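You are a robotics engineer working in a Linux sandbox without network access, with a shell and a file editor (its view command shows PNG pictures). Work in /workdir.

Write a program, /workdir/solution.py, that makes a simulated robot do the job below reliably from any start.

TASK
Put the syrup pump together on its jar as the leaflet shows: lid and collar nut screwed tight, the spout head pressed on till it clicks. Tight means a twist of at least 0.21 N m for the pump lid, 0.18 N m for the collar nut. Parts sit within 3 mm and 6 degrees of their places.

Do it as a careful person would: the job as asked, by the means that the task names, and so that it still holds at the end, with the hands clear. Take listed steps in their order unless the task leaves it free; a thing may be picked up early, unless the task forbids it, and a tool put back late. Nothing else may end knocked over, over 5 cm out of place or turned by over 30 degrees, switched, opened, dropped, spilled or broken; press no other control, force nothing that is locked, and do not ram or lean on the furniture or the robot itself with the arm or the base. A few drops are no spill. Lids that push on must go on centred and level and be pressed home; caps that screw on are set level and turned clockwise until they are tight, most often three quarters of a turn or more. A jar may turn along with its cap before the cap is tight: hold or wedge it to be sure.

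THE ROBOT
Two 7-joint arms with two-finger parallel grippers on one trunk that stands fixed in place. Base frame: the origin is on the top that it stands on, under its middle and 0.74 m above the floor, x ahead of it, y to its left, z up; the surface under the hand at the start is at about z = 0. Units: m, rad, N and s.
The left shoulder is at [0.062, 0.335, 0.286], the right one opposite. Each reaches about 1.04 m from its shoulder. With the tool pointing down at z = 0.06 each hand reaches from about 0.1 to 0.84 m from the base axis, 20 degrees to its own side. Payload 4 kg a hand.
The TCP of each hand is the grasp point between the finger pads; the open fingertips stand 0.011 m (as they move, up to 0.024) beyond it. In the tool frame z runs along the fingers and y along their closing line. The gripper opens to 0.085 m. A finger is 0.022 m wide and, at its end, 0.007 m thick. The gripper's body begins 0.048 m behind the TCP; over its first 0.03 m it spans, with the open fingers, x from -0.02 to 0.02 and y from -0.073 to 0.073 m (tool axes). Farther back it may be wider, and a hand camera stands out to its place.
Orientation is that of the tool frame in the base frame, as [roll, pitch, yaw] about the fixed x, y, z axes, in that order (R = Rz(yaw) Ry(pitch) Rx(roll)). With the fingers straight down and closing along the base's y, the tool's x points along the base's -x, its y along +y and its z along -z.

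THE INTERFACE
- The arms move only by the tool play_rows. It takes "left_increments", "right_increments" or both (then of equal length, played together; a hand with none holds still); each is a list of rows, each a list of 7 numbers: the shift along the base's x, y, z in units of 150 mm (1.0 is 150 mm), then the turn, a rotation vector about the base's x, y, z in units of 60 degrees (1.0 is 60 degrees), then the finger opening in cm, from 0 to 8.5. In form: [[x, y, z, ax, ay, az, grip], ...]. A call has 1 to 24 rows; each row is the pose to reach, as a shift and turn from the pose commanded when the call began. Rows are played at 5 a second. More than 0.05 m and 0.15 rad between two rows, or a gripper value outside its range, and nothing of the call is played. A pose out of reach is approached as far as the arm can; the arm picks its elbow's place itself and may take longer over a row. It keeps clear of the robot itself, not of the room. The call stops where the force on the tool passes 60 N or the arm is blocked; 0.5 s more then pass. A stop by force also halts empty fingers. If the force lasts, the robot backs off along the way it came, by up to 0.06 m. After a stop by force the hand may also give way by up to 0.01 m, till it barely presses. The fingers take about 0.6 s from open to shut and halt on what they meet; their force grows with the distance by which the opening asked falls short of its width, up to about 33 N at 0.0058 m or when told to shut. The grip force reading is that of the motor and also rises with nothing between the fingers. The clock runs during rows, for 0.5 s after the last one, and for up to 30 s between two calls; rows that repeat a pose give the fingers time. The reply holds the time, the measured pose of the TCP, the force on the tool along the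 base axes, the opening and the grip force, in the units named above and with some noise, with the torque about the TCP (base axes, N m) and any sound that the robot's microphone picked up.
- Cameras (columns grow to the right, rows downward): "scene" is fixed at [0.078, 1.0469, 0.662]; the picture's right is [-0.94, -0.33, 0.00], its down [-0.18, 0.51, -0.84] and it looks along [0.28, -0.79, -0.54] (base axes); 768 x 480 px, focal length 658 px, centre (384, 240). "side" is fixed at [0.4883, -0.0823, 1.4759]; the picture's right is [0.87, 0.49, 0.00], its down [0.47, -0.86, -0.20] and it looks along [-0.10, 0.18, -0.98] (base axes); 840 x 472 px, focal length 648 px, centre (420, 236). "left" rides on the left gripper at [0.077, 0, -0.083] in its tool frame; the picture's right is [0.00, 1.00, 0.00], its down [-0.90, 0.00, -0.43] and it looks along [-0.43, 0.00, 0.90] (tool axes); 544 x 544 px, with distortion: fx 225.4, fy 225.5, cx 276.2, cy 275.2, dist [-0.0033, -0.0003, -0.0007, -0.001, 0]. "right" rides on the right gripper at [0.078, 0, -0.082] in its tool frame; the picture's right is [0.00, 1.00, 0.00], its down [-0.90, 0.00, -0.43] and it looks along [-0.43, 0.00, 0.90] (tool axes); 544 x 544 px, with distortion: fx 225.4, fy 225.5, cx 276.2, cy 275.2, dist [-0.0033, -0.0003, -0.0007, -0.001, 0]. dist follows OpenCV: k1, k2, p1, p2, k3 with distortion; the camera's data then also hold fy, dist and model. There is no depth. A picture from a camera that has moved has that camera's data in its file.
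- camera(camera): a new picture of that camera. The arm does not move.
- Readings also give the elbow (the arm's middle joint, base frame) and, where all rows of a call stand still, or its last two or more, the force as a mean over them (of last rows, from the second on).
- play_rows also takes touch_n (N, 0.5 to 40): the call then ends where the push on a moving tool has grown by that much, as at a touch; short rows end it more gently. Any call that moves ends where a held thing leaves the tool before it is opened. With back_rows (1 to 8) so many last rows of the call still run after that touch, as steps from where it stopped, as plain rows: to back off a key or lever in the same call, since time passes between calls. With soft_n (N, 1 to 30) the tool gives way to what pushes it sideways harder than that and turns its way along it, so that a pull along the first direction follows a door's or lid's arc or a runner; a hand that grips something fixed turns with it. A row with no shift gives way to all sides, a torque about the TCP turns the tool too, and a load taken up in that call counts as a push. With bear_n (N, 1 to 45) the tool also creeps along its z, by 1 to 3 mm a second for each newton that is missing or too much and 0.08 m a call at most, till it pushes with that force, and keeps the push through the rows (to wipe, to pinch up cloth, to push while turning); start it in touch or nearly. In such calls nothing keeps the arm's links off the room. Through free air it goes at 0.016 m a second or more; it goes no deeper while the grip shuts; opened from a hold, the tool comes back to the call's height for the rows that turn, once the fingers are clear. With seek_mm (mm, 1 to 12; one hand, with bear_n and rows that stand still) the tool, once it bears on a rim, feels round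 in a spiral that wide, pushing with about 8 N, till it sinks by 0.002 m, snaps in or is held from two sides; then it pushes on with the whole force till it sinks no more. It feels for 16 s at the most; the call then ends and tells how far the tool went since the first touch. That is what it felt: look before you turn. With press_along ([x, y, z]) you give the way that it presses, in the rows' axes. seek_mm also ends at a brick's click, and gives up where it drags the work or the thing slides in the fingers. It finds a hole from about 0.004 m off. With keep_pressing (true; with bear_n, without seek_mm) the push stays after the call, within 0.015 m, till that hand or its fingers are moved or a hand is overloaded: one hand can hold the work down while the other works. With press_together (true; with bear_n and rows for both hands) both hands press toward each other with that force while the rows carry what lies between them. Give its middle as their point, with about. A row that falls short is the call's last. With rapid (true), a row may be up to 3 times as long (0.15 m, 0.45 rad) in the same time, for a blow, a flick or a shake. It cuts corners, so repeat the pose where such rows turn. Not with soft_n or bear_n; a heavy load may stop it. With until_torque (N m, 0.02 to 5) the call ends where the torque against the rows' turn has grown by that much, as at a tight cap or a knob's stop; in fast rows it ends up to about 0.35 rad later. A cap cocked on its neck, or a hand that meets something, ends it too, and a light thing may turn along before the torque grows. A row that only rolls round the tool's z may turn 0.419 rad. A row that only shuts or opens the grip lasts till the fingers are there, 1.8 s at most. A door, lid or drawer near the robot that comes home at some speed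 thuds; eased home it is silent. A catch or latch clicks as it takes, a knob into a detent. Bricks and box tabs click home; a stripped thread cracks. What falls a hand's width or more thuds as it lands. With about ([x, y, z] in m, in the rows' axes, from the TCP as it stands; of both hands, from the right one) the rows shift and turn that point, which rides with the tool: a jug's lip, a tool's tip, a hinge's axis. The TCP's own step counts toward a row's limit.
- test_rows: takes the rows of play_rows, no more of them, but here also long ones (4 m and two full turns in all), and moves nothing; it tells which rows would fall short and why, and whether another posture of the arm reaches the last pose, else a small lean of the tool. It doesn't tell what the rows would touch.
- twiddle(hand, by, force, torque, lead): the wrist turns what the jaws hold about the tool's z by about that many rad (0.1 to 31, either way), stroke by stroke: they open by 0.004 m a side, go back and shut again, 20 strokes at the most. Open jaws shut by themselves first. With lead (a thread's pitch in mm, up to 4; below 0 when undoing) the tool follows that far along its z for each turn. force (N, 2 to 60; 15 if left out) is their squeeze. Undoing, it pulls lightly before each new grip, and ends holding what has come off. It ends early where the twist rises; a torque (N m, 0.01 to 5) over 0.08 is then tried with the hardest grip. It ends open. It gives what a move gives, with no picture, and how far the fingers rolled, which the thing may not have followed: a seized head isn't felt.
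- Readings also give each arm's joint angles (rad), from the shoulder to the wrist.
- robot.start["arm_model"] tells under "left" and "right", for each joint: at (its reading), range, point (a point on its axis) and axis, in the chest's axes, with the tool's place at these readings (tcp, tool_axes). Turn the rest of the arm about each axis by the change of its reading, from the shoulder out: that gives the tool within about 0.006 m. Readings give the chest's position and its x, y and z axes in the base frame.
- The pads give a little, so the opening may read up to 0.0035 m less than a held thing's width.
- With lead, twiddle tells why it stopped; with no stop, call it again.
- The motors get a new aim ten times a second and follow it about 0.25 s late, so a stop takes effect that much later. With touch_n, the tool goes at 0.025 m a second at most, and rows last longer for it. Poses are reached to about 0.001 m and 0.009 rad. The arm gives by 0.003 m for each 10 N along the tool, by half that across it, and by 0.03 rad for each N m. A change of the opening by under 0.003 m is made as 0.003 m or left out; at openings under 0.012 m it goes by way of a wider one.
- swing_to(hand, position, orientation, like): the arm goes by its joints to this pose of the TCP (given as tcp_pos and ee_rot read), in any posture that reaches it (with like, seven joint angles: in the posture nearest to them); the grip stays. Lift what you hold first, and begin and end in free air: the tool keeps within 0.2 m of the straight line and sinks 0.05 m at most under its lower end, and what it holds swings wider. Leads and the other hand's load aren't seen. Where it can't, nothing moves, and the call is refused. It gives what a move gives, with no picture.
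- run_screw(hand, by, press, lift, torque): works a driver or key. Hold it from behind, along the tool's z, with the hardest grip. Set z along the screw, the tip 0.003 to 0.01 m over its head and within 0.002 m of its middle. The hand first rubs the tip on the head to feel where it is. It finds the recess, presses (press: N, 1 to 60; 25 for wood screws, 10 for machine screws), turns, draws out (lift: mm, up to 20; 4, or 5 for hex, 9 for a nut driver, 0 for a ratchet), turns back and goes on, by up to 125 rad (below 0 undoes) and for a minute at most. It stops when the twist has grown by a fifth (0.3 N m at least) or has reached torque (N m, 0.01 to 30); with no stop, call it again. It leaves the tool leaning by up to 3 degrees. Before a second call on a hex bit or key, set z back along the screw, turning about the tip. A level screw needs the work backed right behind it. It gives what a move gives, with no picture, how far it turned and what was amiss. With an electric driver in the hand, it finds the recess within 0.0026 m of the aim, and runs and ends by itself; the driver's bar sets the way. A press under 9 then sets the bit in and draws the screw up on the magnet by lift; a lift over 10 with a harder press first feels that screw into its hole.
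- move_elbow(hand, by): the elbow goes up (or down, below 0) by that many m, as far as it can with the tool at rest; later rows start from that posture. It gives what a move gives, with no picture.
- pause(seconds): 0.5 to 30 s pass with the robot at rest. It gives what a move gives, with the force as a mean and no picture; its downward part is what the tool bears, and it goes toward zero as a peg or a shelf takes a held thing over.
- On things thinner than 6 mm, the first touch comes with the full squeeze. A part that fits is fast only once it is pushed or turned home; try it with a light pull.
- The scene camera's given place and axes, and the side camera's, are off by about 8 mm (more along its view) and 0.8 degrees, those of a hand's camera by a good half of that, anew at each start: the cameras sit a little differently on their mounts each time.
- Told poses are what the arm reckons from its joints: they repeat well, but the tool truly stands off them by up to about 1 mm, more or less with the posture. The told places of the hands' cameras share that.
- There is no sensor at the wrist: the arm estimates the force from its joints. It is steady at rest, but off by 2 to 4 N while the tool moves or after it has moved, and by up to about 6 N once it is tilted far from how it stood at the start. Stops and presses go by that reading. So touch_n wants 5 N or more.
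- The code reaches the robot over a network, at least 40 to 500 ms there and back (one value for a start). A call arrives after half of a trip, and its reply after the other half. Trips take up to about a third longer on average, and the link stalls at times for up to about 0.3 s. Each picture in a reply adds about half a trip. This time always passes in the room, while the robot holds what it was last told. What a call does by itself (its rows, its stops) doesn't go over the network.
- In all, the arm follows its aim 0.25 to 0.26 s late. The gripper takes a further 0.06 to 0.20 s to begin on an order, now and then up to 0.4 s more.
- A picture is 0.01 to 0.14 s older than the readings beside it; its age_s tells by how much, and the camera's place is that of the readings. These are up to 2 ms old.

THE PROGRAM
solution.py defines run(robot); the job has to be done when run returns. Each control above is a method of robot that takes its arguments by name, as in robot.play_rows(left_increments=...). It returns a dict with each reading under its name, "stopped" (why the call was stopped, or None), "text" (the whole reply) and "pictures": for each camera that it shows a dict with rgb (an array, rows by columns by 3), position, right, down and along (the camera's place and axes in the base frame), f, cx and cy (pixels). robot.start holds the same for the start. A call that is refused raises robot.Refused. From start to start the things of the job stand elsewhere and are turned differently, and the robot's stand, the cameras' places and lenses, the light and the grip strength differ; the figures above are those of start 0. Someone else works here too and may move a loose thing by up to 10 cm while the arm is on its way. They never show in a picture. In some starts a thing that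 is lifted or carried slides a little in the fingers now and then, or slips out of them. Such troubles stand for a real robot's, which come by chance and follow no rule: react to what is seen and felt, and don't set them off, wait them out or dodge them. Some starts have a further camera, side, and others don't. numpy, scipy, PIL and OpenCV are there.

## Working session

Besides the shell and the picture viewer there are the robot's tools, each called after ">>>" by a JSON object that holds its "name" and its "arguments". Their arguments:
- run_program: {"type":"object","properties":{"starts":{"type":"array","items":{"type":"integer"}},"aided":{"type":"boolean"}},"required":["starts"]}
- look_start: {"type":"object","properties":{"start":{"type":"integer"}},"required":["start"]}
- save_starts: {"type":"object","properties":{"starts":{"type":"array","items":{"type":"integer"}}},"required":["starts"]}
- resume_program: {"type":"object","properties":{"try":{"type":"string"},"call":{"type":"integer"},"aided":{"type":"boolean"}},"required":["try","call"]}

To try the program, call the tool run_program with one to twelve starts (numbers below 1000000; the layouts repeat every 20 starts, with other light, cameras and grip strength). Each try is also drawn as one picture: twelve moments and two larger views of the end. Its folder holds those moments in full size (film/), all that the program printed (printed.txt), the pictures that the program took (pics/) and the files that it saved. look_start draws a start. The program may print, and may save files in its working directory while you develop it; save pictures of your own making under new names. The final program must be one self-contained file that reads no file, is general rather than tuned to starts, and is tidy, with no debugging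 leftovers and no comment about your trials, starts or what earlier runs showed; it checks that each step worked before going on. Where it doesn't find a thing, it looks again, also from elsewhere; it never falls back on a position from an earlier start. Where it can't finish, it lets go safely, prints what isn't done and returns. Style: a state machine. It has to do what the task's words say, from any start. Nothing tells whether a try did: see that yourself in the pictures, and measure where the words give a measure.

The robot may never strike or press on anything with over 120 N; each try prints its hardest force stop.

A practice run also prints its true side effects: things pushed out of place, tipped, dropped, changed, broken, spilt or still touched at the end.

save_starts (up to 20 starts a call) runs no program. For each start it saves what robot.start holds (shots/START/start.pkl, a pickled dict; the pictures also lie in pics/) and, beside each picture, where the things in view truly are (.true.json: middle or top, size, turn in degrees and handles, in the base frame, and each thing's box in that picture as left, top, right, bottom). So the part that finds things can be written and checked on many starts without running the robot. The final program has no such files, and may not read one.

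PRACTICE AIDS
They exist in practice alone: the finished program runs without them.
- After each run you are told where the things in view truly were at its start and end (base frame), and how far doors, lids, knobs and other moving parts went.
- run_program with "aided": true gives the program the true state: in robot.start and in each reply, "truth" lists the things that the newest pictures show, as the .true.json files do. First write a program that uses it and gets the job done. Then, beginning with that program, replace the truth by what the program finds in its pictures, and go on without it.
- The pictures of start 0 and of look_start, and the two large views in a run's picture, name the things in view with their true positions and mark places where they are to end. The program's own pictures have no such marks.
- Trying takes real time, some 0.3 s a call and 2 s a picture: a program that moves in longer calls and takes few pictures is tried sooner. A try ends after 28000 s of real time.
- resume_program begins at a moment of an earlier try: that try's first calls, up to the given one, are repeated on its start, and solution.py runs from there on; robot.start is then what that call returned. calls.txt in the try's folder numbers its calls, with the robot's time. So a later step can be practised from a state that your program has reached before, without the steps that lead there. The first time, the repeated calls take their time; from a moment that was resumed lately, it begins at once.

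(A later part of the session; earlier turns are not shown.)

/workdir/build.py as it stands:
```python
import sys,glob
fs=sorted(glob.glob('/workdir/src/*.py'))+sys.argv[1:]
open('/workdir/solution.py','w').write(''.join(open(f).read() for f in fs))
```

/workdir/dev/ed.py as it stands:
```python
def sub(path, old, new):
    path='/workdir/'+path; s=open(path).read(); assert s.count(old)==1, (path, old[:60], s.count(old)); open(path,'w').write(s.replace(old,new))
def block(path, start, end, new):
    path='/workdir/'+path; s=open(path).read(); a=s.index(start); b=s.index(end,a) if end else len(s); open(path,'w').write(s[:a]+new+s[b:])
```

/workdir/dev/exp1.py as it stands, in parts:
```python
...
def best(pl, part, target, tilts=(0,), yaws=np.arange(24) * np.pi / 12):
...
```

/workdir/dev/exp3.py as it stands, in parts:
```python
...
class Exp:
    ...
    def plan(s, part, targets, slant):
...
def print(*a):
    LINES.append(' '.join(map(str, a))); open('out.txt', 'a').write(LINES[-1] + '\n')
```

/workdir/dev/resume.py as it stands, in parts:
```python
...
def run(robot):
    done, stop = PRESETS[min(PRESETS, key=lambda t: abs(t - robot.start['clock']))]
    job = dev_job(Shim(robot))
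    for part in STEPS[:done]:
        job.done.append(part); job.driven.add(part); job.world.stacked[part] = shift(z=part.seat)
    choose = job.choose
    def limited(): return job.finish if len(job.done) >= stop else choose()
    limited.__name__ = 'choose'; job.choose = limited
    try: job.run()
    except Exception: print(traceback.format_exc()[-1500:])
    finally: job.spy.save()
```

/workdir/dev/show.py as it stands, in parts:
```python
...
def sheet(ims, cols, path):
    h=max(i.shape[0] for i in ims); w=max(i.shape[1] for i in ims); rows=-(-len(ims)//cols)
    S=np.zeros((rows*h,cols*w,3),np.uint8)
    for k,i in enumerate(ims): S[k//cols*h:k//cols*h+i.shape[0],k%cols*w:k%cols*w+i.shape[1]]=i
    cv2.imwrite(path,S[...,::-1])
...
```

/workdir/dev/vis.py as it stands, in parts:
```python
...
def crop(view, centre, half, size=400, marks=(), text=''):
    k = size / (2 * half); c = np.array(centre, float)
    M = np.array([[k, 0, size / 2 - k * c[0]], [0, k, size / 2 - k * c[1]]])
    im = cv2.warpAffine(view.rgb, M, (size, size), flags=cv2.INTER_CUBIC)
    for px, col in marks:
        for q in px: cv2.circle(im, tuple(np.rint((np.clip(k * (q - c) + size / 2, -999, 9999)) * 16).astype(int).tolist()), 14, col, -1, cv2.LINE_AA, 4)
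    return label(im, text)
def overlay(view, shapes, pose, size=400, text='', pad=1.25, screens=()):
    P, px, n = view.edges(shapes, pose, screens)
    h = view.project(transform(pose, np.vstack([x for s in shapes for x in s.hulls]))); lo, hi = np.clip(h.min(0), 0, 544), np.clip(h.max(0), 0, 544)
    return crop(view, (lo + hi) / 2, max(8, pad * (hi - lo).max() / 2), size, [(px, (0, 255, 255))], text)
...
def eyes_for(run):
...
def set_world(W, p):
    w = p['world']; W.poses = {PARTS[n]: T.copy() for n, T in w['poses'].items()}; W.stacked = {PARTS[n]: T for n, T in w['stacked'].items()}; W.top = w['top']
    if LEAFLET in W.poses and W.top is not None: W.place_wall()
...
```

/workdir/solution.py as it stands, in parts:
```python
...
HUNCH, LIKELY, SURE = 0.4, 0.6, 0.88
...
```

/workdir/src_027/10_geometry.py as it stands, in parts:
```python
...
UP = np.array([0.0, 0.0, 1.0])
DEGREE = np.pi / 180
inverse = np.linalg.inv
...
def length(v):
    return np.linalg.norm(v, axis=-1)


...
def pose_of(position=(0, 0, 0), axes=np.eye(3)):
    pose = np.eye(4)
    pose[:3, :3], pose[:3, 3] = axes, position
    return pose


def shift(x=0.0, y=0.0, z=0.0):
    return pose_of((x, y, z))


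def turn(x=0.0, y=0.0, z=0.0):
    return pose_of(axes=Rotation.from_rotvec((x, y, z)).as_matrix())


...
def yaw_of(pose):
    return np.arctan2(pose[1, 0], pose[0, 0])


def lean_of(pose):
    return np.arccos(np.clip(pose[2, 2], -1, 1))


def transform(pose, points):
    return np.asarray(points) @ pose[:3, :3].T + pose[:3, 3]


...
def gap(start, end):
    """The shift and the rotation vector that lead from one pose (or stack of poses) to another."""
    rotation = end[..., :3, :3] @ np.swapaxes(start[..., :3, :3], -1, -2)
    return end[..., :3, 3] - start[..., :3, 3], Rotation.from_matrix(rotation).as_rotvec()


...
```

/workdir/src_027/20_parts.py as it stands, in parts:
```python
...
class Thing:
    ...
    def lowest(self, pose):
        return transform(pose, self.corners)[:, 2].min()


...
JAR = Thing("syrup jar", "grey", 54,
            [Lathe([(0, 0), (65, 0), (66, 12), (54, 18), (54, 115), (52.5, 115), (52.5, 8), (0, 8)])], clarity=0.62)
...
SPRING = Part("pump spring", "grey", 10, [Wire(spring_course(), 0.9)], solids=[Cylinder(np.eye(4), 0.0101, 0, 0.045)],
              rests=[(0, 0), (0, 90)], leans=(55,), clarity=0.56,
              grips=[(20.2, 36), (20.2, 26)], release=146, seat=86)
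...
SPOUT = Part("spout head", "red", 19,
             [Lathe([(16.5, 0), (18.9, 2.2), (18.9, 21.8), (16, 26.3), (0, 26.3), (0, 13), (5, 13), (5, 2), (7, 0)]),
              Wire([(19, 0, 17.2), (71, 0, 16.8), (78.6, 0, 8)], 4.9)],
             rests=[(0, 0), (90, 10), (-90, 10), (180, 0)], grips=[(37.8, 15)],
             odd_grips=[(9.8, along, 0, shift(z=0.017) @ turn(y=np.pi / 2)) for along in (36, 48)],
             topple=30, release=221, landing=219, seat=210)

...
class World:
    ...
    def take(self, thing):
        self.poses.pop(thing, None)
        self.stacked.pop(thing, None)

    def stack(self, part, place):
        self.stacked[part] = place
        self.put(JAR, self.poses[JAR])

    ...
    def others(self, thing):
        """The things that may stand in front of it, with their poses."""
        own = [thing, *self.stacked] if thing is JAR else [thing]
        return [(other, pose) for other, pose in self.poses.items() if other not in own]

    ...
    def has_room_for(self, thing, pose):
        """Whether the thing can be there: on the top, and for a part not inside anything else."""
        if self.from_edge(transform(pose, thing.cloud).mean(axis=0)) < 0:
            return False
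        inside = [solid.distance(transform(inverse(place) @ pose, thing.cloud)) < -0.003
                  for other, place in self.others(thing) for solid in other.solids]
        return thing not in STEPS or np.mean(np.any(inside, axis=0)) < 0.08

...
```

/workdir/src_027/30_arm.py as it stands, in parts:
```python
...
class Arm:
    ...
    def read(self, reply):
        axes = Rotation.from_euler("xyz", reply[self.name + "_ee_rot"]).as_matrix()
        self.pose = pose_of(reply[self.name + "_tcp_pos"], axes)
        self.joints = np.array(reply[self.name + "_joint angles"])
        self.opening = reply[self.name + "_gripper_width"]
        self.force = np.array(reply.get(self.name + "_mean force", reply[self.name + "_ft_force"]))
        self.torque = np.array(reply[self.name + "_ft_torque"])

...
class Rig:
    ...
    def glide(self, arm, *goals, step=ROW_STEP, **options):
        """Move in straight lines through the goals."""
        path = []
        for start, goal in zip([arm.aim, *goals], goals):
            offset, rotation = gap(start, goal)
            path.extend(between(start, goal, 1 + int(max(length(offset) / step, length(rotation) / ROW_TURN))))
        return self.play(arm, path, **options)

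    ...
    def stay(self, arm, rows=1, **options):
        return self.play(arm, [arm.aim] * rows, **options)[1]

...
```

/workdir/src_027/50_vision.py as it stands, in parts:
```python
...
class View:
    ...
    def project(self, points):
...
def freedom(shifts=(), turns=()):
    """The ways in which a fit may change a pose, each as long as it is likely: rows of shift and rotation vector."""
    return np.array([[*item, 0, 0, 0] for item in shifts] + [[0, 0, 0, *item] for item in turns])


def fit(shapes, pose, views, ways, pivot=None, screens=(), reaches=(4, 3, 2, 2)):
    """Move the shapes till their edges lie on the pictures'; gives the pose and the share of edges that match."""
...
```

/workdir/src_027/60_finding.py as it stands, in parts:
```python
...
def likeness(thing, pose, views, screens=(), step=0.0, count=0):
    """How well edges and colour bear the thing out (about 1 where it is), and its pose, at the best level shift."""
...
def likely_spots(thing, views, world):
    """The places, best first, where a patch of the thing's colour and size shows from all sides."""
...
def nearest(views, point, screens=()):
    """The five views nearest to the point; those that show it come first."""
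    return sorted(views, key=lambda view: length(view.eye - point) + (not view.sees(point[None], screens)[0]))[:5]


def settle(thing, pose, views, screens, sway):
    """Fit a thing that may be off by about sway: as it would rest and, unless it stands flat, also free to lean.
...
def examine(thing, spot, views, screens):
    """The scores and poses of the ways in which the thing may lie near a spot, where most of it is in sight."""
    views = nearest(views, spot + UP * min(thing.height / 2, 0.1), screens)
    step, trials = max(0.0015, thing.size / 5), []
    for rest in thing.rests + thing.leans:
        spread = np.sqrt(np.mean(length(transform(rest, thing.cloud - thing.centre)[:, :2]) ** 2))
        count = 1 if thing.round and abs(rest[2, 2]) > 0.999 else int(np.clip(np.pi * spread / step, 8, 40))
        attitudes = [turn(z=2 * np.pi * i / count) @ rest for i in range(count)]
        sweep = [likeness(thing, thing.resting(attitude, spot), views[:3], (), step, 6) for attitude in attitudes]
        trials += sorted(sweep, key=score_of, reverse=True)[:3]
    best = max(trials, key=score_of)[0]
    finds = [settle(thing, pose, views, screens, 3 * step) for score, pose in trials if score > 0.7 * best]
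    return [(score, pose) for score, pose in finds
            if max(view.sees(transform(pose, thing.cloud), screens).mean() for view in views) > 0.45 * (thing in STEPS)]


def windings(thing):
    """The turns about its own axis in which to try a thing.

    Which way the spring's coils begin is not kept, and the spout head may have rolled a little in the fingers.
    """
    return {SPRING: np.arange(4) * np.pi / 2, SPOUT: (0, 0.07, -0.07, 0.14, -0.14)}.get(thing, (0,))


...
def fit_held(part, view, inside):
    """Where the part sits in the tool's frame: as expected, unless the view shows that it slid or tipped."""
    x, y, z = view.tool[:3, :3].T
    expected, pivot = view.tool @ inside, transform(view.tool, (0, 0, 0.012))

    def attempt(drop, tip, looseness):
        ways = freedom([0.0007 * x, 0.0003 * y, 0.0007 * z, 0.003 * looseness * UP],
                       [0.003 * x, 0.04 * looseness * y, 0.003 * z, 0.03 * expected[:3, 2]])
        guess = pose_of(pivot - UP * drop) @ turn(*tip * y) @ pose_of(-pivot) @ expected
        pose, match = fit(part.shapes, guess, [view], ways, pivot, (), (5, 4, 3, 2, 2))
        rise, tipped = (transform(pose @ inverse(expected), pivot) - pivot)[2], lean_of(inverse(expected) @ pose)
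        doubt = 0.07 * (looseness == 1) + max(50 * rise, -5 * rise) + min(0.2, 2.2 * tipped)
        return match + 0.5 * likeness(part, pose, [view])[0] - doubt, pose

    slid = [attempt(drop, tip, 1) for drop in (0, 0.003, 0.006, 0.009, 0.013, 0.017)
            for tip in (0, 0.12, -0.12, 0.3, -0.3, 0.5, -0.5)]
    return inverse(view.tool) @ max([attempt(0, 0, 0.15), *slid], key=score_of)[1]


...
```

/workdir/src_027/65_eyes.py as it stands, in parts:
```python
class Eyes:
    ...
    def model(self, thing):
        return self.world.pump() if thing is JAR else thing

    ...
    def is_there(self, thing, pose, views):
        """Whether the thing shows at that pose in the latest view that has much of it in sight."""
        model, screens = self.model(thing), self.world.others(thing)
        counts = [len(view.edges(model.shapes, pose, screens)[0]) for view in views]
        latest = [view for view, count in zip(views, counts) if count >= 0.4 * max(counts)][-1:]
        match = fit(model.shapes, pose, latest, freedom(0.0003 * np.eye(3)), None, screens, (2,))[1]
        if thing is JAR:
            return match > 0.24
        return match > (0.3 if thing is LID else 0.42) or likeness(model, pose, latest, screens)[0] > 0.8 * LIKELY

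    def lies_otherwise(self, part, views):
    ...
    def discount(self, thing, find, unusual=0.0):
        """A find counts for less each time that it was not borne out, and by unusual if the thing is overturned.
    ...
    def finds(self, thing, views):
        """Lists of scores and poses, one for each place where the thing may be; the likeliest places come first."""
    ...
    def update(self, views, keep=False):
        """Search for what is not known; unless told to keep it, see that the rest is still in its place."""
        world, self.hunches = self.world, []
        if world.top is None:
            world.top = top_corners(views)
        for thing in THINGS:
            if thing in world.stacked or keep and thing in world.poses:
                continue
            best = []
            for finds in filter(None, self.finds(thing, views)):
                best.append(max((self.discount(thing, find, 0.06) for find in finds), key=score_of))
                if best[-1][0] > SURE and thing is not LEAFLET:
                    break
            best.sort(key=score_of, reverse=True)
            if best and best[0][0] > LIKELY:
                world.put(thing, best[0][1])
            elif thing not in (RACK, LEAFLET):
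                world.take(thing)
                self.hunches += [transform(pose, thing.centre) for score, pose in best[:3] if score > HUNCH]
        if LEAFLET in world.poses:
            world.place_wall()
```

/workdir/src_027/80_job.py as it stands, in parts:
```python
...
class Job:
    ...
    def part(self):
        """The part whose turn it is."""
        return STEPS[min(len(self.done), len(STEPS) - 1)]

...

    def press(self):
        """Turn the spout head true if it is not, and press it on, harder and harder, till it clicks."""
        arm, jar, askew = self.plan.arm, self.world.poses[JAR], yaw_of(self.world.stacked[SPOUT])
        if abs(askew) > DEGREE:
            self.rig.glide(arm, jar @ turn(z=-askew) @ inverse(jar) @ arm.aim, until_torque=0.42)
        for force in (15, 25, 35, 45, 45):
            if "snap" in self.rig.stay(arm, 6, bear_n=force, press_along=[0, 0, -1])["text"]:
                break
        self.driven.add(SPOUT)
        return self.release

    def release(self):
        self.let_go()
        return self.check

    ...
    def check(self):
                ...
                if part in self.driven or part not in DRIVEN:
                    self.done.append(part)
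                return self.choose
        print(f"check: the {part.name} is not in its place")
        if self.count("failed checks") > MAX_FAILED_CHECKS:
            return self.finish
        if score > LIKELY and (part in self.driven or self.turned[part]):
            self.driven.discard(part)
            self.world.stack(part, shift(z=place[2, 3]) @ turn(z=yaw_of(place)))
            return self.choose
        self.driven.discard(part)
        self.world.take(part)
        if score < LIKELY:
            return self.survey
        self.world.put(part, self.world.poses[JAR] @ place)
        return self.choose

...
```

```bash
cd /workdir && export OMP_NUM_THREADS=1 && python3 - <<'E'
exec(open('dev/ed.py').read())
sub('src/65_eyes.py', '''        match = fit(model.shapes, pose, latest, freedom(0.0003 * np.eye(3)), None, screens, (2,))[1]
        if thing is JAR:
            return match > 0.24
''', '''        if thing is JAR:
            return fit(model.shapes, pose, latest, freedom(0.001 * np.eye(3)), None, screens, (3, 2))[1] > 0.28
        match = fit(model.shapes, pose, latest, freedom(0.0003 * np.eye(3)), None, screens, (2,))[1]
''')
E
cat > dev/t_150.py <<'E'
exec(open('/workdir/dev/vis.py').read())
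P, eyes, look = eyes_for('027_start150'); W = eyes.world
ims = []
for p in P:
    t = p['T'].get('pump spring')
    if t and p['n'] > 170 and p['n'] < 275:
        v = look(p); c = v.project(np.array(t['centre'])); d = length(v.eye - t['centre'])
        print(p['i'], p['n'], p['tag'], t['centre'], t['tilt'], t['yaw'], round(d, 2))
        ims.append(crop(v, c, 0.045 * 225 / d, 270, text=f'{p["i"]} {p["tag"][:6]}'))
sheet(ims[:30], 6, '/workdir/view/s.png')
E
python3 dev/t_150.py
```

```text
32 172 check_bore pump spring [0.282, 0.181, 0.017] 110 -54.0 0.27
33 177 survey pump spring [0.282, 0.181, 0.017] 110 -54.0 0.58
34 180 survey pump spring [0.282, 0.181, 0.017] 110 -54.0 0.52
35 183 survey pump spring [0.282, 0.181, 0.017] 110 -54.0 0.63
36 186 survey pump spring [0.282, 0.181, 0.017] 110 -54.0 0.62
37 190 survey pump spring [0.282, 0.181, 0.017] 110 -54.0 0.43
38 194 survey pump spring [0.282, 0.181, 0.017] 110 -54.0 0.44
39 197 survey pump spring [0.282, 0.181, 0.017] 110 -54.0 0.47
40 200 survey pump spring [0.282, 0.181, 0.017] 110 -54.0 0.43
41 203 search pump spring [0.282, 0.181, 0.017] 110 -54.0 0.34
42 207 search pump spring [0.282, 0.181, 0.017] 110 -54.0 0.23
43 211 search pump spring [0.282, 0.181, 0.017] 110 -54.0 0.52
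44 215 search pump spring [0.282, 0.181, 0.017] 110 -54.0 0.45
45 218 search pump spring [0.282, 0.181, 0.017] 110 -54.0 0.57
46 222 search pump spring [0.282, 0.181, 0.017] 110 -54.0 0.71
47 225 search pump spring [0.282, 0.181, 0.017] 110 -54.0 0.51
48 229 search pump spring [0.282, 0.181, 0.017] 110 -54.0 0.39
49 233 search pump spring [0.282, 0.181, 0.017] 110 -54.0 0.42
50 237 search pump spring [0.282, 0.181, 0.017] 110 -54.0 0.72
51 240 search pump spring [0.282, 0.181, 0.017] 110 -54.0 0.51
52 244 search pump spring [0.282, 0.181, 0.017] 110 -54.0 0.53
53 247 search pump spring [0.282, 0.181, 0.017] 110 -54.0 0.61
54 250 search pump spring [0.282, 0.181, 0.017] 110 -54.0 0.23
55 254 approach pump spring [0.282, 0.181, 0.017] 110 -54.0 0.19
56 257 approach pump spring [0.282, 0.181, 0.017] 110 -54.0 0.19
57 260 approach pump spring [0.282, 0.181, 0.017] 110 -54.0 0.19
58 263 approach pump spring [0.282, 0.181, 0.017] 110 -54.0 0.16
59 266 approach pump spring [0.282, 0.181, 0.017] 110 -54.0 0.19
60 269 approach pump spring [0.282, 0.181, 0.017] 110 -54.0 0.16
61 272 approach pump spring [0.282, 0.181, 0.017] 110 -54.0 0.18
```

View /workdir/view/s.png

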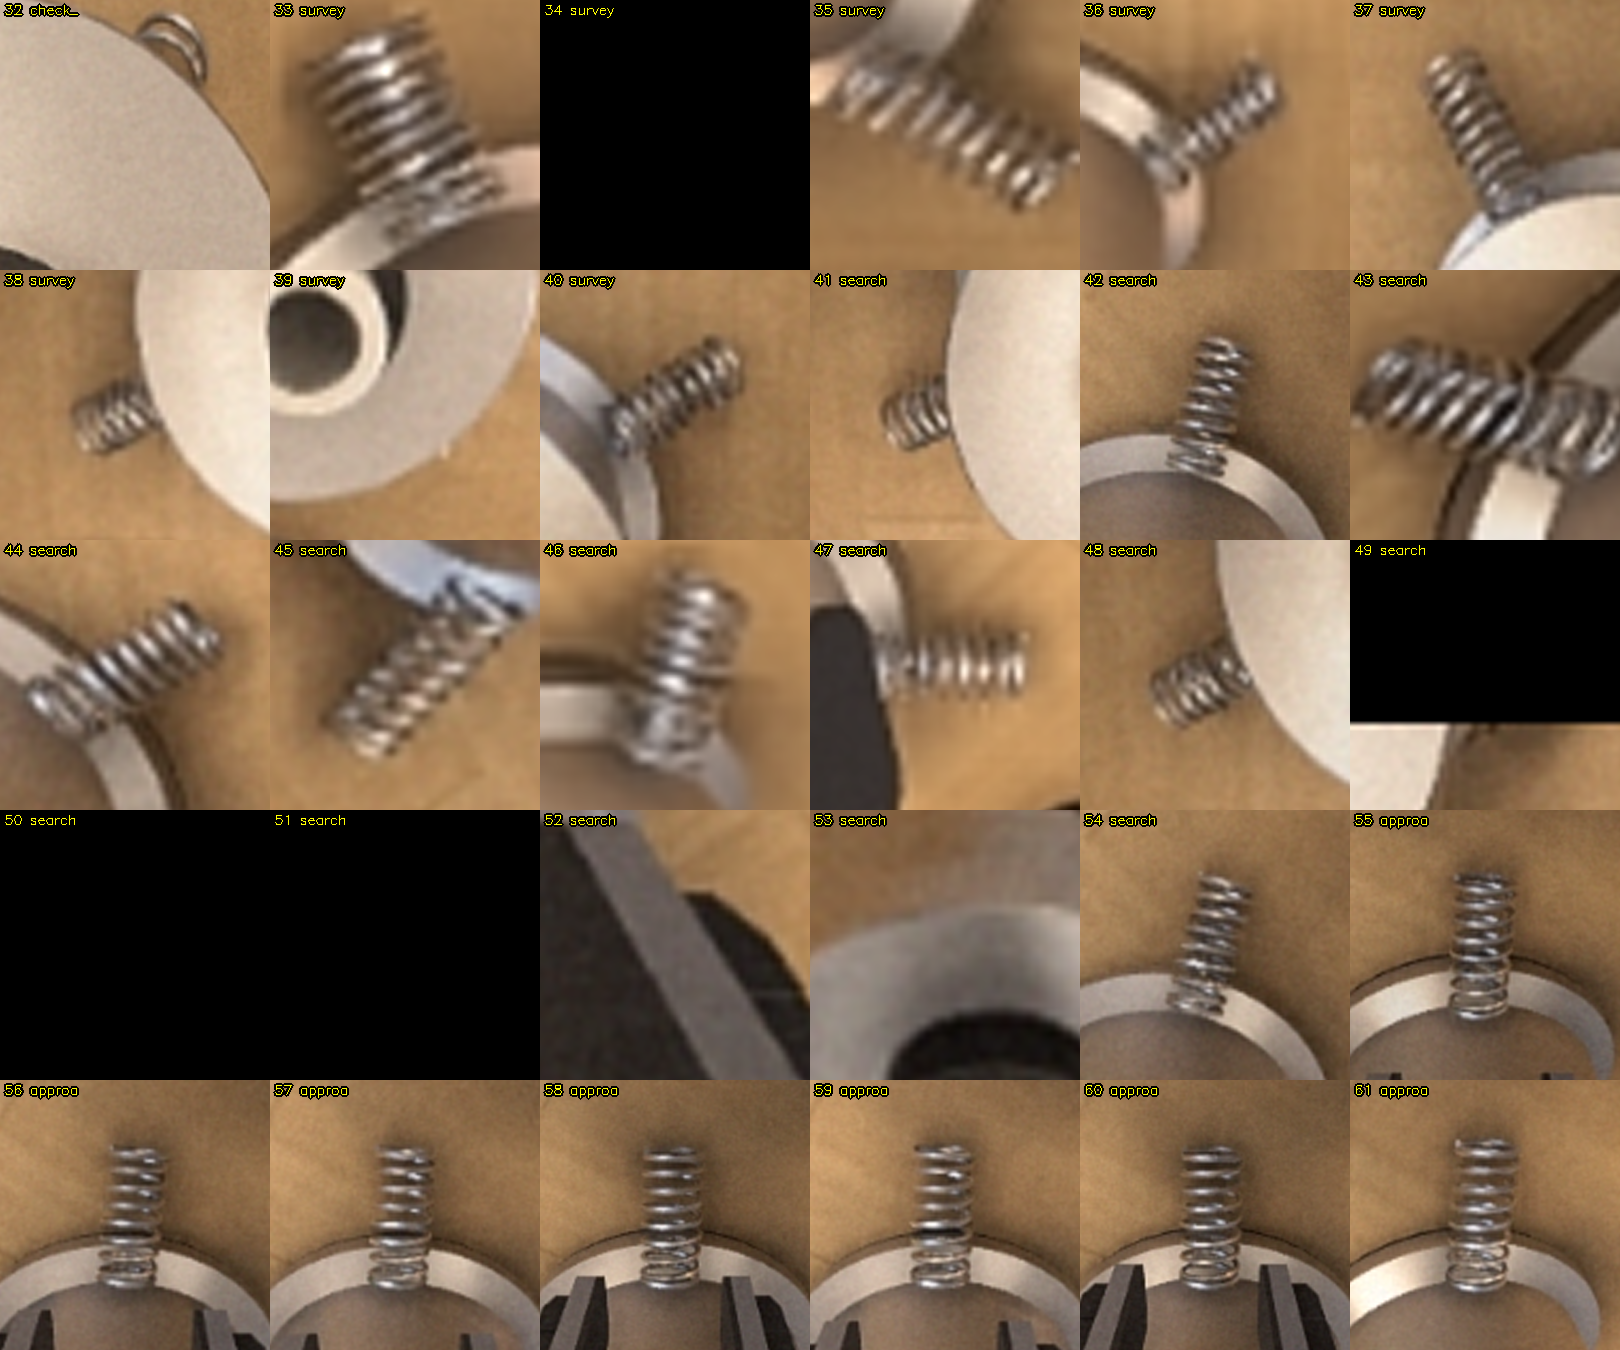

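```bash
cd /workdir && export OMP_NUM_THREADS=1 && python3 - <<'E'
exec(open('dev/ed.py').read())
sub('src/20_parts.py', 'leans=(55,), clarity=0.56', 'leans=(50, 70), clarity=0.56')
E
cat > dev/t_150b.py <<'E'
exec(open('/workdir/dev/vis.py').read())
P, eyes, look = eyes_for('027_start150'); W = eyes.world
def err(T):
    a = T[:3, 2] * np.sign(T[2, 2]); return (transform(T, SPRING.centre) - (0.282, 0.181, 0.017)) * 1000, round(lean_of(T) / DEGREE), round(np.arctan2(a[1], a[0]) / DEGREE)
for idx in (range(33, 41), (41, 42), range(43, 54), (54,)):
    V = [look(P[i]) for i in idx]; set_world(W, P[idx[0]]); W.take(SPRING)
    print(list(idx), [np.round(s * 1000) for s in islice(likely_spots(SPRING, V, W), 5)])
    for L in eyes.finds(SPRING, V):
        for f in sorted(L, key=score_of)[::-1][:2]: print('    %.2f %.2f' % (f[0], eyes.discount(SPRING, f, 0.06)[0]), *err(f[1]))
    print('  direct')
    for f in sorted(examine(SPRING, np.array((0.282, 0.181, 0)), V, W.others(SPRING)), key=score_of)[::-1][:3]: print('    %.2f %.2f' % (f[0], eyes.discount(SPRING, f, 0.06)[0]), W.has_room_for(SPRING, f[1]), *err(f[1]))
print(W.poses[JAR][:3, 3])
E
python3 dev/t_150b.py
```

```text
[33, 34, 35, 36, 37, 38, 39, 40] [array([279., 177.,   0.]), array([388., 230., 118.]), array([344., 183., 118.]), array([331., 255., 118.]), array([309., 215., 118.])]
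    0.42 0.36 [ 8.86  3.24 -0.77] 70 30
    0.41 0.35 [3.93 1.79 4.25] 48 18
    0.41 0.35 [107.7   44.88 111.03] 90 -2
    0.40 0.34 [108.44  46.11 111.03] 90 -166
    0.41 0.35 [ 52.44   9.19 111.04] 90 74
    0.45 0.39 [ 52.7   73.07 111.04] 90 -64
    0.45 0.39 [ 41.39  63.14 111.05] 90 -43
    0.51 0.45 [ 35.25  42.35 111.05] 90 -4
    0.50 0.44 [ 35.08  42.37 111.05] 90 174
  direct
    0.48 0.48 True [13.34  6.55  5.13] 0 9
    0.46 0.46 True [13.6   7.62  5.16] 0 160
    0.45 0.45 True [14.05  7.24  5.16] 0 -134
[41, 42] [array([278., 177.,   0.]), array([317., 227., 118.]), array([388., 229., 118.]), array([351., 271., 118.]), array([352., 183., 118.])]
    0.58 0.52 [ 2.73 -1.33  1.93] 51 26
    0.57 0.51 [ 6.32  1.82 -7.01] 90 28
    0.50 0.44 [ 33.43  50.28 110.68] 90 165
    0.48 0.42 [ 36.95  53.7  110.64] 90 161
    0.46 0.40 [115.42  47.37 110.66] 90 2
    0.46 0.40 [115.21  47.5  110.66] 90 2
    0.49 0.43 [ 57.23  89.99 110.64] 90 97
    0.48 0.42 [ 57.39  90.13 110.66] 90 99
    0.33 0.27 [ 78.33  10.36 121.03] 48 165
    0.31 0.25 [ 59.02  14.9  120.21] 49 92
  direct
    0.61 0.55 True [ 4.47  0.88 -0.55] 68 29
    0.57 0.51 True [ 4.96  3.53 -2.4 ] 69 41
    0.57 0.51 True [ 4.66  0.35 -7.05] 90 -154
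[43, 44, 45, 46, 47, 48, 49, 50, 51, 52, 53] [array([278., 176.,   0.]), array([388., 215., 118.]), array([347., 263., 118.]), array([321., 208., 118.]), array([491., 154.,   0.])]
    0.46 0.46 [-4.18 -4.91  5.2 ] 0 -172
    0.46 0.40 [-0.51  0.71  3.25] 50 47
    0.34 0.34 [106.12  34.37 122.82] 0 -19
    0.32 0.26 [107.2   25.33 122.08] 47 -140
    0.44 0.38 [ 53.82  75.03 110.62] 90 -62
    0.43 0.37 [ 78.56  76.87 110.65] 90 -111
    0.46 0.40 [ 35.02  28.89 110.63] 90 -159
    0.42 0.36 [ 28.5   38.61 110.67] 90 6
    0.44 0.38 [196.43 -13.07   4.04] 49 158
    0.40 0.34 [193.87 -13.97   4.14] 49 144
  direct
    0.47 0.41 False [12.78  5.37 -7.02] 90 31
    0.46 0.46 True [-2.99 -5.32  5.11] 0 130
    0.46 0.46 True [-6.35 -3.82  5.13] 0 -14
[54] [array([278., 177.,   0.]), array([375., 189., 118.]), array([317., 229., 118.]), array([327., 184., 118.]), array([337., 206., 118.])]
    0.72 0.66 [ 2.25 -1.88  3.06] 54 34
    0.66 0.60 [6.7  0.83 3.81] 53 25
    0.34 0.34 [ 83.39  -4.93 122.84] 0 146
    0.32 0.26 [105.6   14.99 121.54] 50 -143
    0.47 0.41 [ 29.97  43.67 116.06] 69 -29
    0.45 0.39 [ 23.95  34.94 122.59] 49 -35
    0.50 0.44 [ 32.72  12.74 120.55] 49 34
    0.48 0.42 [ 36.96   6.31 121.36] 49 56
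    0.37 0.31 [ 42.81  12.77 110.65] 90 -120
    0.36 0.30 [ 43.47  12.39 110.65] 90 -136
  direct
    0.71 0.65 True [ 2.05 -1.32  2.71] 53 32
    0.61 0.55 True [ 2.66  3.73 -1.41] 68 43
    0.60 0.54 True [ 5.04  0.93 -1.83] 67 30
[ 0.35  0.22 -0.  ]
```

```bash
cd /workdir && export OMP_NUM_THREADS=1 && cat > dev/t_150c.py <<'E'
exec(open('/workdir/dev/vis.py').read())
P, eyes, look = eyes_for('027_start150'); W = eyes.world
def err(T):
    a = T[:3, 2] * np.sign(T[2, 2]); return (transform(T, SPRING.centre) - (0.282, 0.181, 0.017)) * 1000, round(lean_of(T) / DEGREE), round(np.arctan2(a[1], a[0]) / DEGREE)
true = shift(0.282, 0.181, 0.017) @ turn(z=36 * DEGREE) @ turn(y=70 * DEGREE) @ pose_of(-SPRING.centre)
ims = []
for idx in (range(33, 41), (41, 42), range(43, 54), (54,), (55,), (57, 58)):
    V = [look(P[i]) for i in idx]; set_world(W, P[idx[0]]); W.take(SPRING); S = W.others(SPRING)
    V = nearest(V, true[:3, 3], S); out = []
    for a in np.arange(8) * np.pi / 4:
        g = true @ turn(z=a); f = settle(SPRING, g, V, S, 0.002); out.append(f)
    b = max(out, key=score_of)
    print(list(idx), np.array([f[0] for f in out]), *err(b[1]), 'likeness %.2f' % likeness(SPRING, b[1], V, S)[0], 'lowest %.1f' % (1000 * SPRING.lowest(b[1])), [round(likeness(SPRING, b[1], [v], S)[0], 2) for v in V])
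    ims += [overlay(v, SPRING.shapes, b[1], 330, screens=S, pad=1.5) for v in V[:2]]
sheet(ims, 5, '/workdir/view/s.png')
E
python3 dev/t_150c.py; sed -n 60,149p src/15_shapes.py
```

```text
[33, 34, 35, 36, 37, 38, 39, 40] [0.36 0.35 0.35 0.39 0.36 0.38 0.38 0.38] [ 0.75 -0.46 -1.16] 68 32 likeness 0.36 lowest -0.3 [np.float64(0.28), np.float64(0.5), np.float64(0.19), np.float64(0.55), np.float64(0.14)]
[41, 42] [0.61 0.58 0.59 0.6  0.62 0.61 0.69 0.6 ] [ 0.81 -0.39 -0.96] 70 28 likeness 0.67 lowest 0.2 [np.float64(0.72), np.float64(0.53)]
[43, 44, 45, 46, 47, 48, 49, 50, 51, 52, 53] [0.41 0.42 0.43 0.43 0.46 0.45 0.46 0.46] [ 0.37  0.09 -0.75] 70 31 likeness 0.45 lowest 0.4 [np.float64(0.32), np.float64(0.65), np.float64(0.66), np.float64(0.04), np.float64(0.34)]
[54] [0.71 0.65 0.61 0.67 0.66 0.61 0.77 0.73] [ 0.82 -0.15 -2.02] 71 28 likeness 0.79 lowest -0.7 [np.float64(0.79)]
[55] [0.73 0.58 0.66 0.63 0.64 0.72 0.77 0.76] [ 1.42 -0.05 -0.96] 69 30 likeness 0.78 lowest -0.0 [np.float64(0.78)]
[57, 58] [0.58 0.53 0.56 0.56 0.54 0.79 0.82 0.81] [ 1.1  -0.52 -0.35] 70 29 likeness 0.79 lowest 0.7 [np.float64(0.8), np.float64(0.75)]
        flat, lean, away = [np.sum(a[:, :2] * b[:, :2], axis=1)[:, None]
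                            for a, b in ((rays, rays), (rays, points), (points, points))]
        a = flat * more ** 2 - dr ** 2 + 1e-18
        b = (lean + flat * first) * more - r * dr
        discriminant = b ** 2 - a * (away + 2 * lean * first + flat * first ** 2 - r ** 2)
        share = (np.sqrt(np.abs(discriminant)) * np.array([-1, 1])[:, None, None] - b) / a
        return ((discriminant > 0) & (share > 0) & (share < 1) & (first + share * more > 0.0003)).any(axis=(0, 2))


class Globe:
    """A mirror ball that rests on the origin: beside its rim it shows the line where it mirrors the horizon."""

    def __init__(self, radius):
        self.radius = radius / 1000
        self.centre = UP * self.radius
        self.skin = self.centre + 0.45 * self.radius * np.vstack([np.eye(3), -np.eye(3)])
        self.hulls = [self.centre + self.radius * SPHERE]
        self.solids = [Cylinder(np.eye(4), self.radius, 0, 2 * self.radius)]

    def edges(self, eye, spacing):
        towards = unit(eye - self.centre)
        around, onward = circle(1, 0, int(np.clip(2 * np.pi * self.radius / spacing, 12, 60)))
        axes = pose_along(self.centre, towards)[:3, :3]
        normals = unit(towards + around)
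        return joined([(self.centre + self.radius * around @ axes.T, onward @ axes.T),
                       (self.centre + self.radius * normals, unit(np.cross(np.cross(normals, onward), normals)))])

    def hides(self, points, eye):
        rays, towards = unit(eye - points), self.centre - points
        return (np.sum(rays * towards, axis=1) > 0) & (length(np.cross(rays, towards)) < 0.97 * self.radius)


class Wire:
    """A round wire or tube of a radius, along a course of points; both in mm."""

    def __init__(self, course, radius):
        self.course, self.radius = np.array(course, float) / 1000, radius / 1000
        self.marks = np.r_[0, np.cumsum(length(np.diff(self.course, axis=0)))]
        self.core, self.skin = self.sample(1.5 * self.radius)[0], self.sample(self.marks[-1] / 40)[0]
        self.hulls = [(self.skin[:, None] + self.radius * np.vstack([np.eye(3), -np.eye(3)])).reshape(-1, 3)]
        self.solids = [Cylinder(pose_along(start, run), self.radius, 0, length(run))
                       for start, run in zip(self.course, np.diff(self.course, axis=0))]

    def sample(self, spacing):
        marks = np.arange(spacing / 2, self.marks[-1], spacing)
        points = np.column_stack([np.interp(marks, self.marks, axis) for axis in self.course.T])
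        return points, unit(np.diff(self.course, axis=0))[np.searchsorted(self.marks, marks) - 1]

    def edges(self, eye, spacing):
        points, tangents = self.sample(max(spacing, self.marks[-1] / 150))
        aside = self.radius * unit(np.cross(tangents, eye - points))
        return np.vstack([points + aside, points - aside]), np.vstack([tangents, tangents])

    def hides(self, points, eye):
        rays = unit(eye - points)
        ahead = rays @ self.core.T - np.sum(rays * points, axis=1)[:, None]
        apart = np.sum(self.core ** 2, axis=1) - 2 * points @ self.core.T + np.sum(points ** 2, axis=1)[:, None]
        return ((ahead > self.radius) & (apart - ahead ** 2 < (0.95 * self.radius) ** 2)).any(axis=1)


class Lines:
    """Straight edges, as pairs of ends in mm; they hide nothing."""

    def __init__(self, ends):
        self.ends = np.array(ends, float) / 1000
        self.skin = self.ends.reshape(-1, 3)
        self.hulls, self.solids = [self.skin], []

    def edges(self, eye, spacing):
        return joined([line(start, end, spacing) for start, end in self.ends])

    def hides(self, points, eye):
        return np.zeros(len(points), bool)


class Panel(Lines):
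    """A flat rectangle, given by its corners in turn."""

    def __init__(self, corners):
        super().__init__(list(zip(corners, corners[1:] + corners[:1])))
        self.origin, self.sides = self.ends[0, 0], self.ends[:2, 1] - self.ends[:2, 0]
        self.skin = self.origin + (np.array(list(np.ndindex(9, 7))) + 0.5) / (9, 7) @ self.sides
        axes = np.vstack([self.sides, unit(np.cross(*self.sides))])
        self.into = inverse(axes)
        self.solids = [Box(pose_of(self.origin, unit(axes).T), (0, 0, -0.008), (*length(self.sides), 0))]

    def hides(self, points, eye):
        points, eye = (points - self.origin) @ self.into, (eye - self.origin) @ self.into
        crossing = points[:, :2] + (eye[:2] - points[:, :2]) * points[:, 2:] / (points[:, 2:] - eye[2] + 1e-12)
        return (points[:, 2] * np.sign(eye[2]) < -0.001) & (np.abs(crossing - 0.5) < 0.5).all(axis=1)
```

View /workdir/view/s.png

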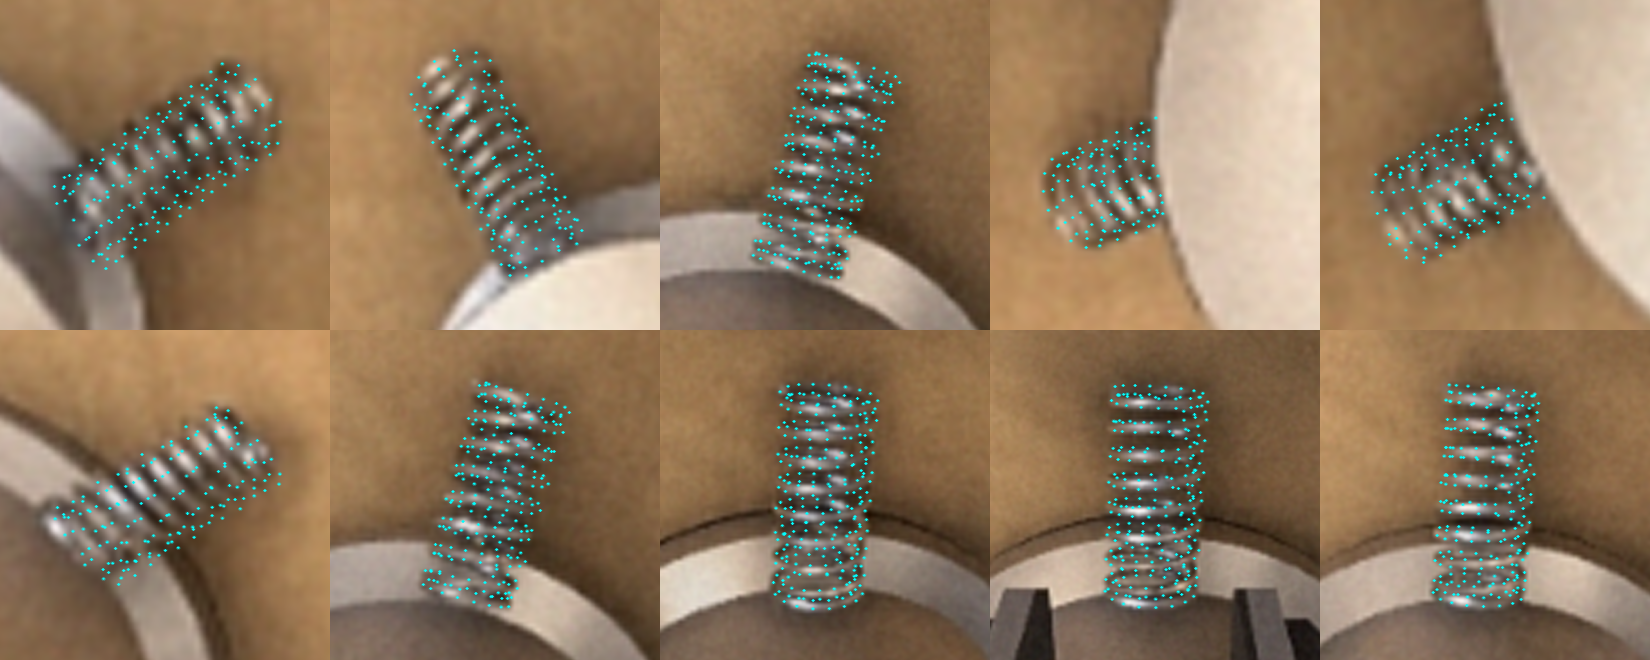

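```bash
cd /workdir && export OMP_NUM_THREADS=1 && python3 - <<'E'
exec(open('dev/ed.py').read())
sub('src/60_finding.py', '''    finds = [settle(thing, pose, views, screens, 3 * step) for score, pose in trials if score > 0.7 * best]
''', '''    finds = [settle(thing, pose @ turn(z=angle), views, screens, 3 * step)
             for score, pose in trials if score > 0.7 * best for angle in windings(thing)]
''')
sub('src/60_finding.py', '''        doubt = 0.07 * (looseness == 1) + max(50 * rise, -5 * rise) + min(0.2, 2.2 * tipped)
''', '''        doubt = max(50 * rise, -5 * rise) + (0.07 * (looseness == 1) + min(0.2, 2.2 * tipped)) * plainness
''')
sub('src/60_finding.py', '''    """Where the part sits in the tool's frame: as expected, unless the view shows that it slid or tipped."""
    x, y, z = view.tool[:3, :3].T
    expected, pivot = view.tool @ inside, transform(view.tool, (0, 0, 0.012))
''', '''    """Where the part sits in the tool's frame: as expected, unless the view shows that it slid or tipped.

    A round part has to show that more plainly than the spout head, whose nozzle is a long pointer.
    """
    x, y, z = view.tool[:3, :3].T
    expected, pivot, plainness = view.tool @ inside, transform(view.tool, (0, 0, 0.012)), 1 if part.spins else 0.1
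''')
sub('src/20_parts.py', "topple=30, release=221, landing=219, seat=210)", "topple=30, release=221, landing=219, seat=211, askew=3)")
block('src/80_job.py', '    def press(self):', '    def release(self):', '''    def press(self):
        """Set the spout head true if it is not, and press it on, harder and harder, till it clicks."""
        arm, jar, place = self.plan.arm, self.world.poses[JAR], self.world.stacked[SPOUT]
        true = shift(z=place[2, 3])
        if length(gap(place, true)[1]) > DEGREE:
            self.rig.glide(arm, jar @ true @ inverse(jar @ place) @ arm.aim, until_torque=0.42)
        for force in (15, 25, 35, 45, 45) if place[2, 3] > SPOUT.seat + 0.003 else ():
            if "snap" in self.rig.stay(arm, 6, bear_n=force, press_along=[0, 0, -1])["text"]:
                break
        self.driven.add(SPOUT)
        return self.release

''')
sub('src/80_job.py', '''            self.world.stack(part, shift(z=place[2, 3]) @ turn(z=yaw_of(place)))
''', '''            self.world.stack(part, pose_of(UP * place[2, 3], place[:3, :3] if part is SPOUT else np.eye(3)))
''')
E
cat src/10_geometry.py | sed -n 1,100p; python3 dev/t_150b.py 2>&1 | grep -v "11[01]\.\|12[012]\."; python3 dev/t_tip.py | cut -c1-170
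```

```text
import warnings
from collections import Counter, namedtuple
from contextlib import suppress
from functools import partial
from itertools import chain, islice

import cv2
import numpy as np
from scipy import ndimage
from scipy.spatial.transform import Rotation

warnings.filterwarnings("ignore", "Gimbal lock")

# ----------------------------------------------------------------------------
# Geometry: a pose is a 4 x 4 matrix; lengths are in metres, angles in radians
# ----------------------------------------------------------------------------

UP = np.array([0.0, 0.0, 1.0])
DEGREE = np.pi / 180
inverse = np.linalg.inv


class Setback(Exception):
    """A step did not work out; the state machine takes a fresh look and tries again."""


def score_of(item):
    """The score or cost that leads a tuple."""
    return item[0]


def length(v):
    return np.linalg.norm(v, axis=-1)


def unit(v):
    v = np.asarray(v, float)
    return v / np.maximum(length(v), 1e-12)[..., None]


def wrap(angle):
    return (angle + np.pi) % (2 * np.pi) - np.pi


def heading(angle):
    return np.stack([np.cos(angle), np.sin(angle), np.zeros_like(angle, float)], axis=-1)


def pose_of(position=(0, 0, 0), axes=np.eye(3)):
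    pose = np.eye(4)
    pose[:3, :3], pose[:3, 3] = axes, position
    return pose


def shift(x=0.0, y=0.0, z=0.0):
    return pose_of((x, y, z))


def turn(x=0.0, y=0.0, z=0.0):
    return pose_of(axes=Rotation.from_rotvec((x, y, z)).as_matrix())


def pose_along(position, axis):
    """A pose whose z is the given axis and whose y is level."""
    z = unit(axis)
    y = unit(np.cross(UP, z)) if abs(z[2]) < 0.999999 else np.array([0.0, 1.0, 0.0])
    return pose_of(position, np.column_stack([np.cross(y, z), y, z]))


def yaw_of(pose):
    return np.arctan2(pose[1, 0], pose[0, 0])


def lean_of(pose):
    return np.arccos(np.clip(pose[2, 2], -1, 1))


def transform(pose, points):
    return np.asarray(points) @ pose[:3, :3].T + pose[:3, 3]


def transform_all(poses, points):
    """The points as each pose of a stack places them."""
    return points @ np.swapaxes(poses[:, :3, :3], 1, 2) + poses[:, None, :3, 3]


def gap(start, end):
    """The shift and the rotation vector that lead from one pose (or stack of poses) to another."""
    rotation = end[..., :3, :3] @ np.swapaxes(start[..., :3, :3], -1, -2)
    return end[..., :3, 3] - start[..., :3, 3], Rotation.from_matrix(rotation).as_rotvec()


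def moved(pose, offset, rotation=(0, 0, 0)):
    return pose_of(pose[:3, 3] + offset, Rotation.from_rotvec(rotation).as_matrix() @ pose[:3, :3])


def between(start, end, count):
    """Evenly spaced poses after start, up to and with end."""
    offset, rotation = gap(start, end)
    share = np.arange(1, count + 1)[:, None] / count
[33, 34, 35, 36, 37, 38, 39, 40] [array([279., 177.,   0.]), array([388., 230., 118.]), array([344., 183., 118.]), array([331., 255., 118.]), array([309., 215., 118.])]
    0.42 0.36 [ 8.86  3.24 -0.77] 70 30
    0.41 0.35 [3.31 1.33 3.86] 48 23
  direct
    0.48 0.48 True [13.34  6.55  5.13] 0 9
    0.47 0.47 True [13.35  4.71  5.13] 0 -93
    0.47 0.47 True [13.38  7.02  5.14] 0 -66
[41, 42] [array([278., 177.,   0.]), array([317., 227., 118.]), array([388., 229., 118.]), array([351., 271., 118.]), array([352., 183., 118.])]
    0.70 0.64 [ 3.65  2.31 -1.29] 74 31
    0.68 0.62 [ 4.29  1.26 -2.74] 69 28
  direct
    0.70 0.64 True [ 3.89  1.7  -0.59] 73 31
    0.68 0.62 True [ 4.33  1.21 -2.74] 69 28
    0.61 0.55 True [ 3.76  0.81 -6.99] 90 27
[43, 44, 45, 46, 47, 48, 49, 50, 51, 52, 53] [array([278., 176.,   0.]), array([388., 215., 118.]), array([347., 263., 118.]), array([321., 208., 118.]), array([491., 154.,   0.])]
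    0.48 0.42 [3.52 1.91 3.78] 51 32
    0.48 0.42 [-0.14 -0.85  3.17] 49 48
    0.44 0.38 [196.43 -13.07   4.04] 49 158
    0.42 0.36 [194.17 -12.84  -0.51] 69 160
  direct
    0.47 0.41 False [12.78  5.37 -7.02] 90 31
    0.46 0.46 True [-3.97 -4.89  5.17] 0 -171
    0.46 0.46 True [-2.99 -5.32  5.11] 0 130
[54] [array([278., 177.,   0.]), array([375., 189., 118.]), array([317., 229., 118.]), array([327., 184., 118.]), array([337., 206., 118.])]
    0.81 0.75 [ 3.52  1.02 -2.  ] 71 27
    0.78 0.72 [ 3.54  1.07 -2.09] 71 28
    0.47 0.41 [ 29.97  43.67 116.06] 69 -29
  direct
    0.79 0.73 True [ 3.54  1.02 -2.04] 71 28
    0.76 0.70 True [ 2.98  3.15 -1.36] 74 30
    0.71 0.65 True [ 2.05 -1.32  2.71] 53 32
[ 0.35  0.22 -0.  ]
026_start134 72 nozzle in tool -134 true tilt 1 z 0.256 yaw 97.0 | best 0.94 lean 0.2 yaw 99.5 z 0.2562 flat 0.94 | now lean 0.8
026_start137 63 nozzle in tool -134 true tilt 0 z 0.255 yaw 174.0 | best 0.99 lean 0.2 yaw 174.0 z 0.2561 flat 0.99 | now lean 0.2
027_start148 93 nozzle in tool 135 true tilt 0 z 0.255 yaw -87.0 | best 0.91 lean 0.1 yaw -83.7 z 0.2559 flat 0.91 | now lean 0.1
027_start149 102 nozzle in tool 30 true tilt 0 z 0.256 yaw -91.0 | best 1.17 lean 0.8 yaw -91.4 z 0.2561 flat 1.17 | now lean 0.4
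027_start151 86 nozzle in tool -164 true tilt 0 z 0.255 yaw -93.0 | best 1.05 lean 0.3 yaw -92.6 z 0.2559 flat 1.05 | now lean 0.2
027_start152 117 nozzle in tool -15 true tilt 5 z 0.253 yaw 79.0 | best 1.06 lean 5.1 yaw 79.8 z 0.2530 flat 1.00 | now lean 4.6
027_start153 80 nozzle in tool 45 true tilt 0 z 0.255 yaw 167.0 | best 1.13 lean 0.2 yaw 167.5 z 0.2559 flat 1.13 | now lean 0.2
027_start155 90 nozzle in tool 150 true tilt 9 z 0.252 yaw 112.0 | best 1.09 lean 9.1 yaw 112.3 z 0.2531 flat 0.90 | now lean 8.2
027_start157 87 nozzle in tool -134 true tilt 0 z 0.255 yaw 172.0 | best 0.95 lean 0.2 yaw 171.2 z 0.2553 flat 0.95 | now lean 0.3
027_start160 77 nozzle in tool 0 true tilt 0 z 0.255 yaw -2.0 | best 1.00 lean 0.1 yaw -1.9 z 0.2551 flat 1.00 | now lean 0.1
027_start161 78 nozzle in tool 135 true tilt 4 z 0.258 yaw -116.0 | best 0.94 lean 2.1 yaw -116.9 z 0.2571 flat 0.93 | now lean 2.1
027_start162 84 nozzle in tool 31 true tilt 0 z 0.256 yaw -173.0 | best 1.10 lean 1.5 yaw -172.7 z 0.2580 flat 1.10 | now lean 0.2
027_start163 115 nozzle in tool -30 true tilt 3 z 0.255 yaw 10.0 | best 1.06 lean 2.3 yaw 10.0 z 0.2549 flat 1.06 | now lean 0.1
```

```bash
cd /workdir && export OMP_NUM_THREADS=1 && python3 - <<'E'
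exec(open('dev/ed.py').read())
sub('src/65_eyes.py', '''                self.hunches += [transform(pose, thing.centre) for score, pose in best[:3] if score > HUNCH]
''', '''                self.hunches += islice(likely_spots(thing, views, world), 1)
                self.hunches += [transform(pose, thing.centre) for score, pose in best[:2] if score > HUNCH]
''')
sub('dev/resume.py', '''    choose = job.choose
''', '''    if stop > 9: job.driven.add(SPOUT); job.world.stacked[SPOUT] = shift(z=SPOUT.seat)
    choose = job.choose
''')
E
grep -E "^ *(172|616|617)\b" runs/027_start150/calls.txt runs/027_start152/calls.txt | cut -c1-200; head -3 runs/027_start150/calls.txt | cut -c1-200
echo "PRESETS = {338: (3, 4), 1109: (8, 10)}" > dev/presets.py
python3 build.py dev/common.py dev/wrap.py dev/resume.py dev/resume_data.py dev/presets.py
```

```text
runs/027_start150/calls.txt:172 338.0 s camera
runs/027_start152/calls.txt:172 354.9 s play_rows
runs/027_start152/calls.txt:616 1107.0 s play_rows
runs/027_start152/calls.txt:617 1108.7 s play_rows
1 1.7 s play_rows
2 2.8 s play_rows
3 3.2 s camera
```

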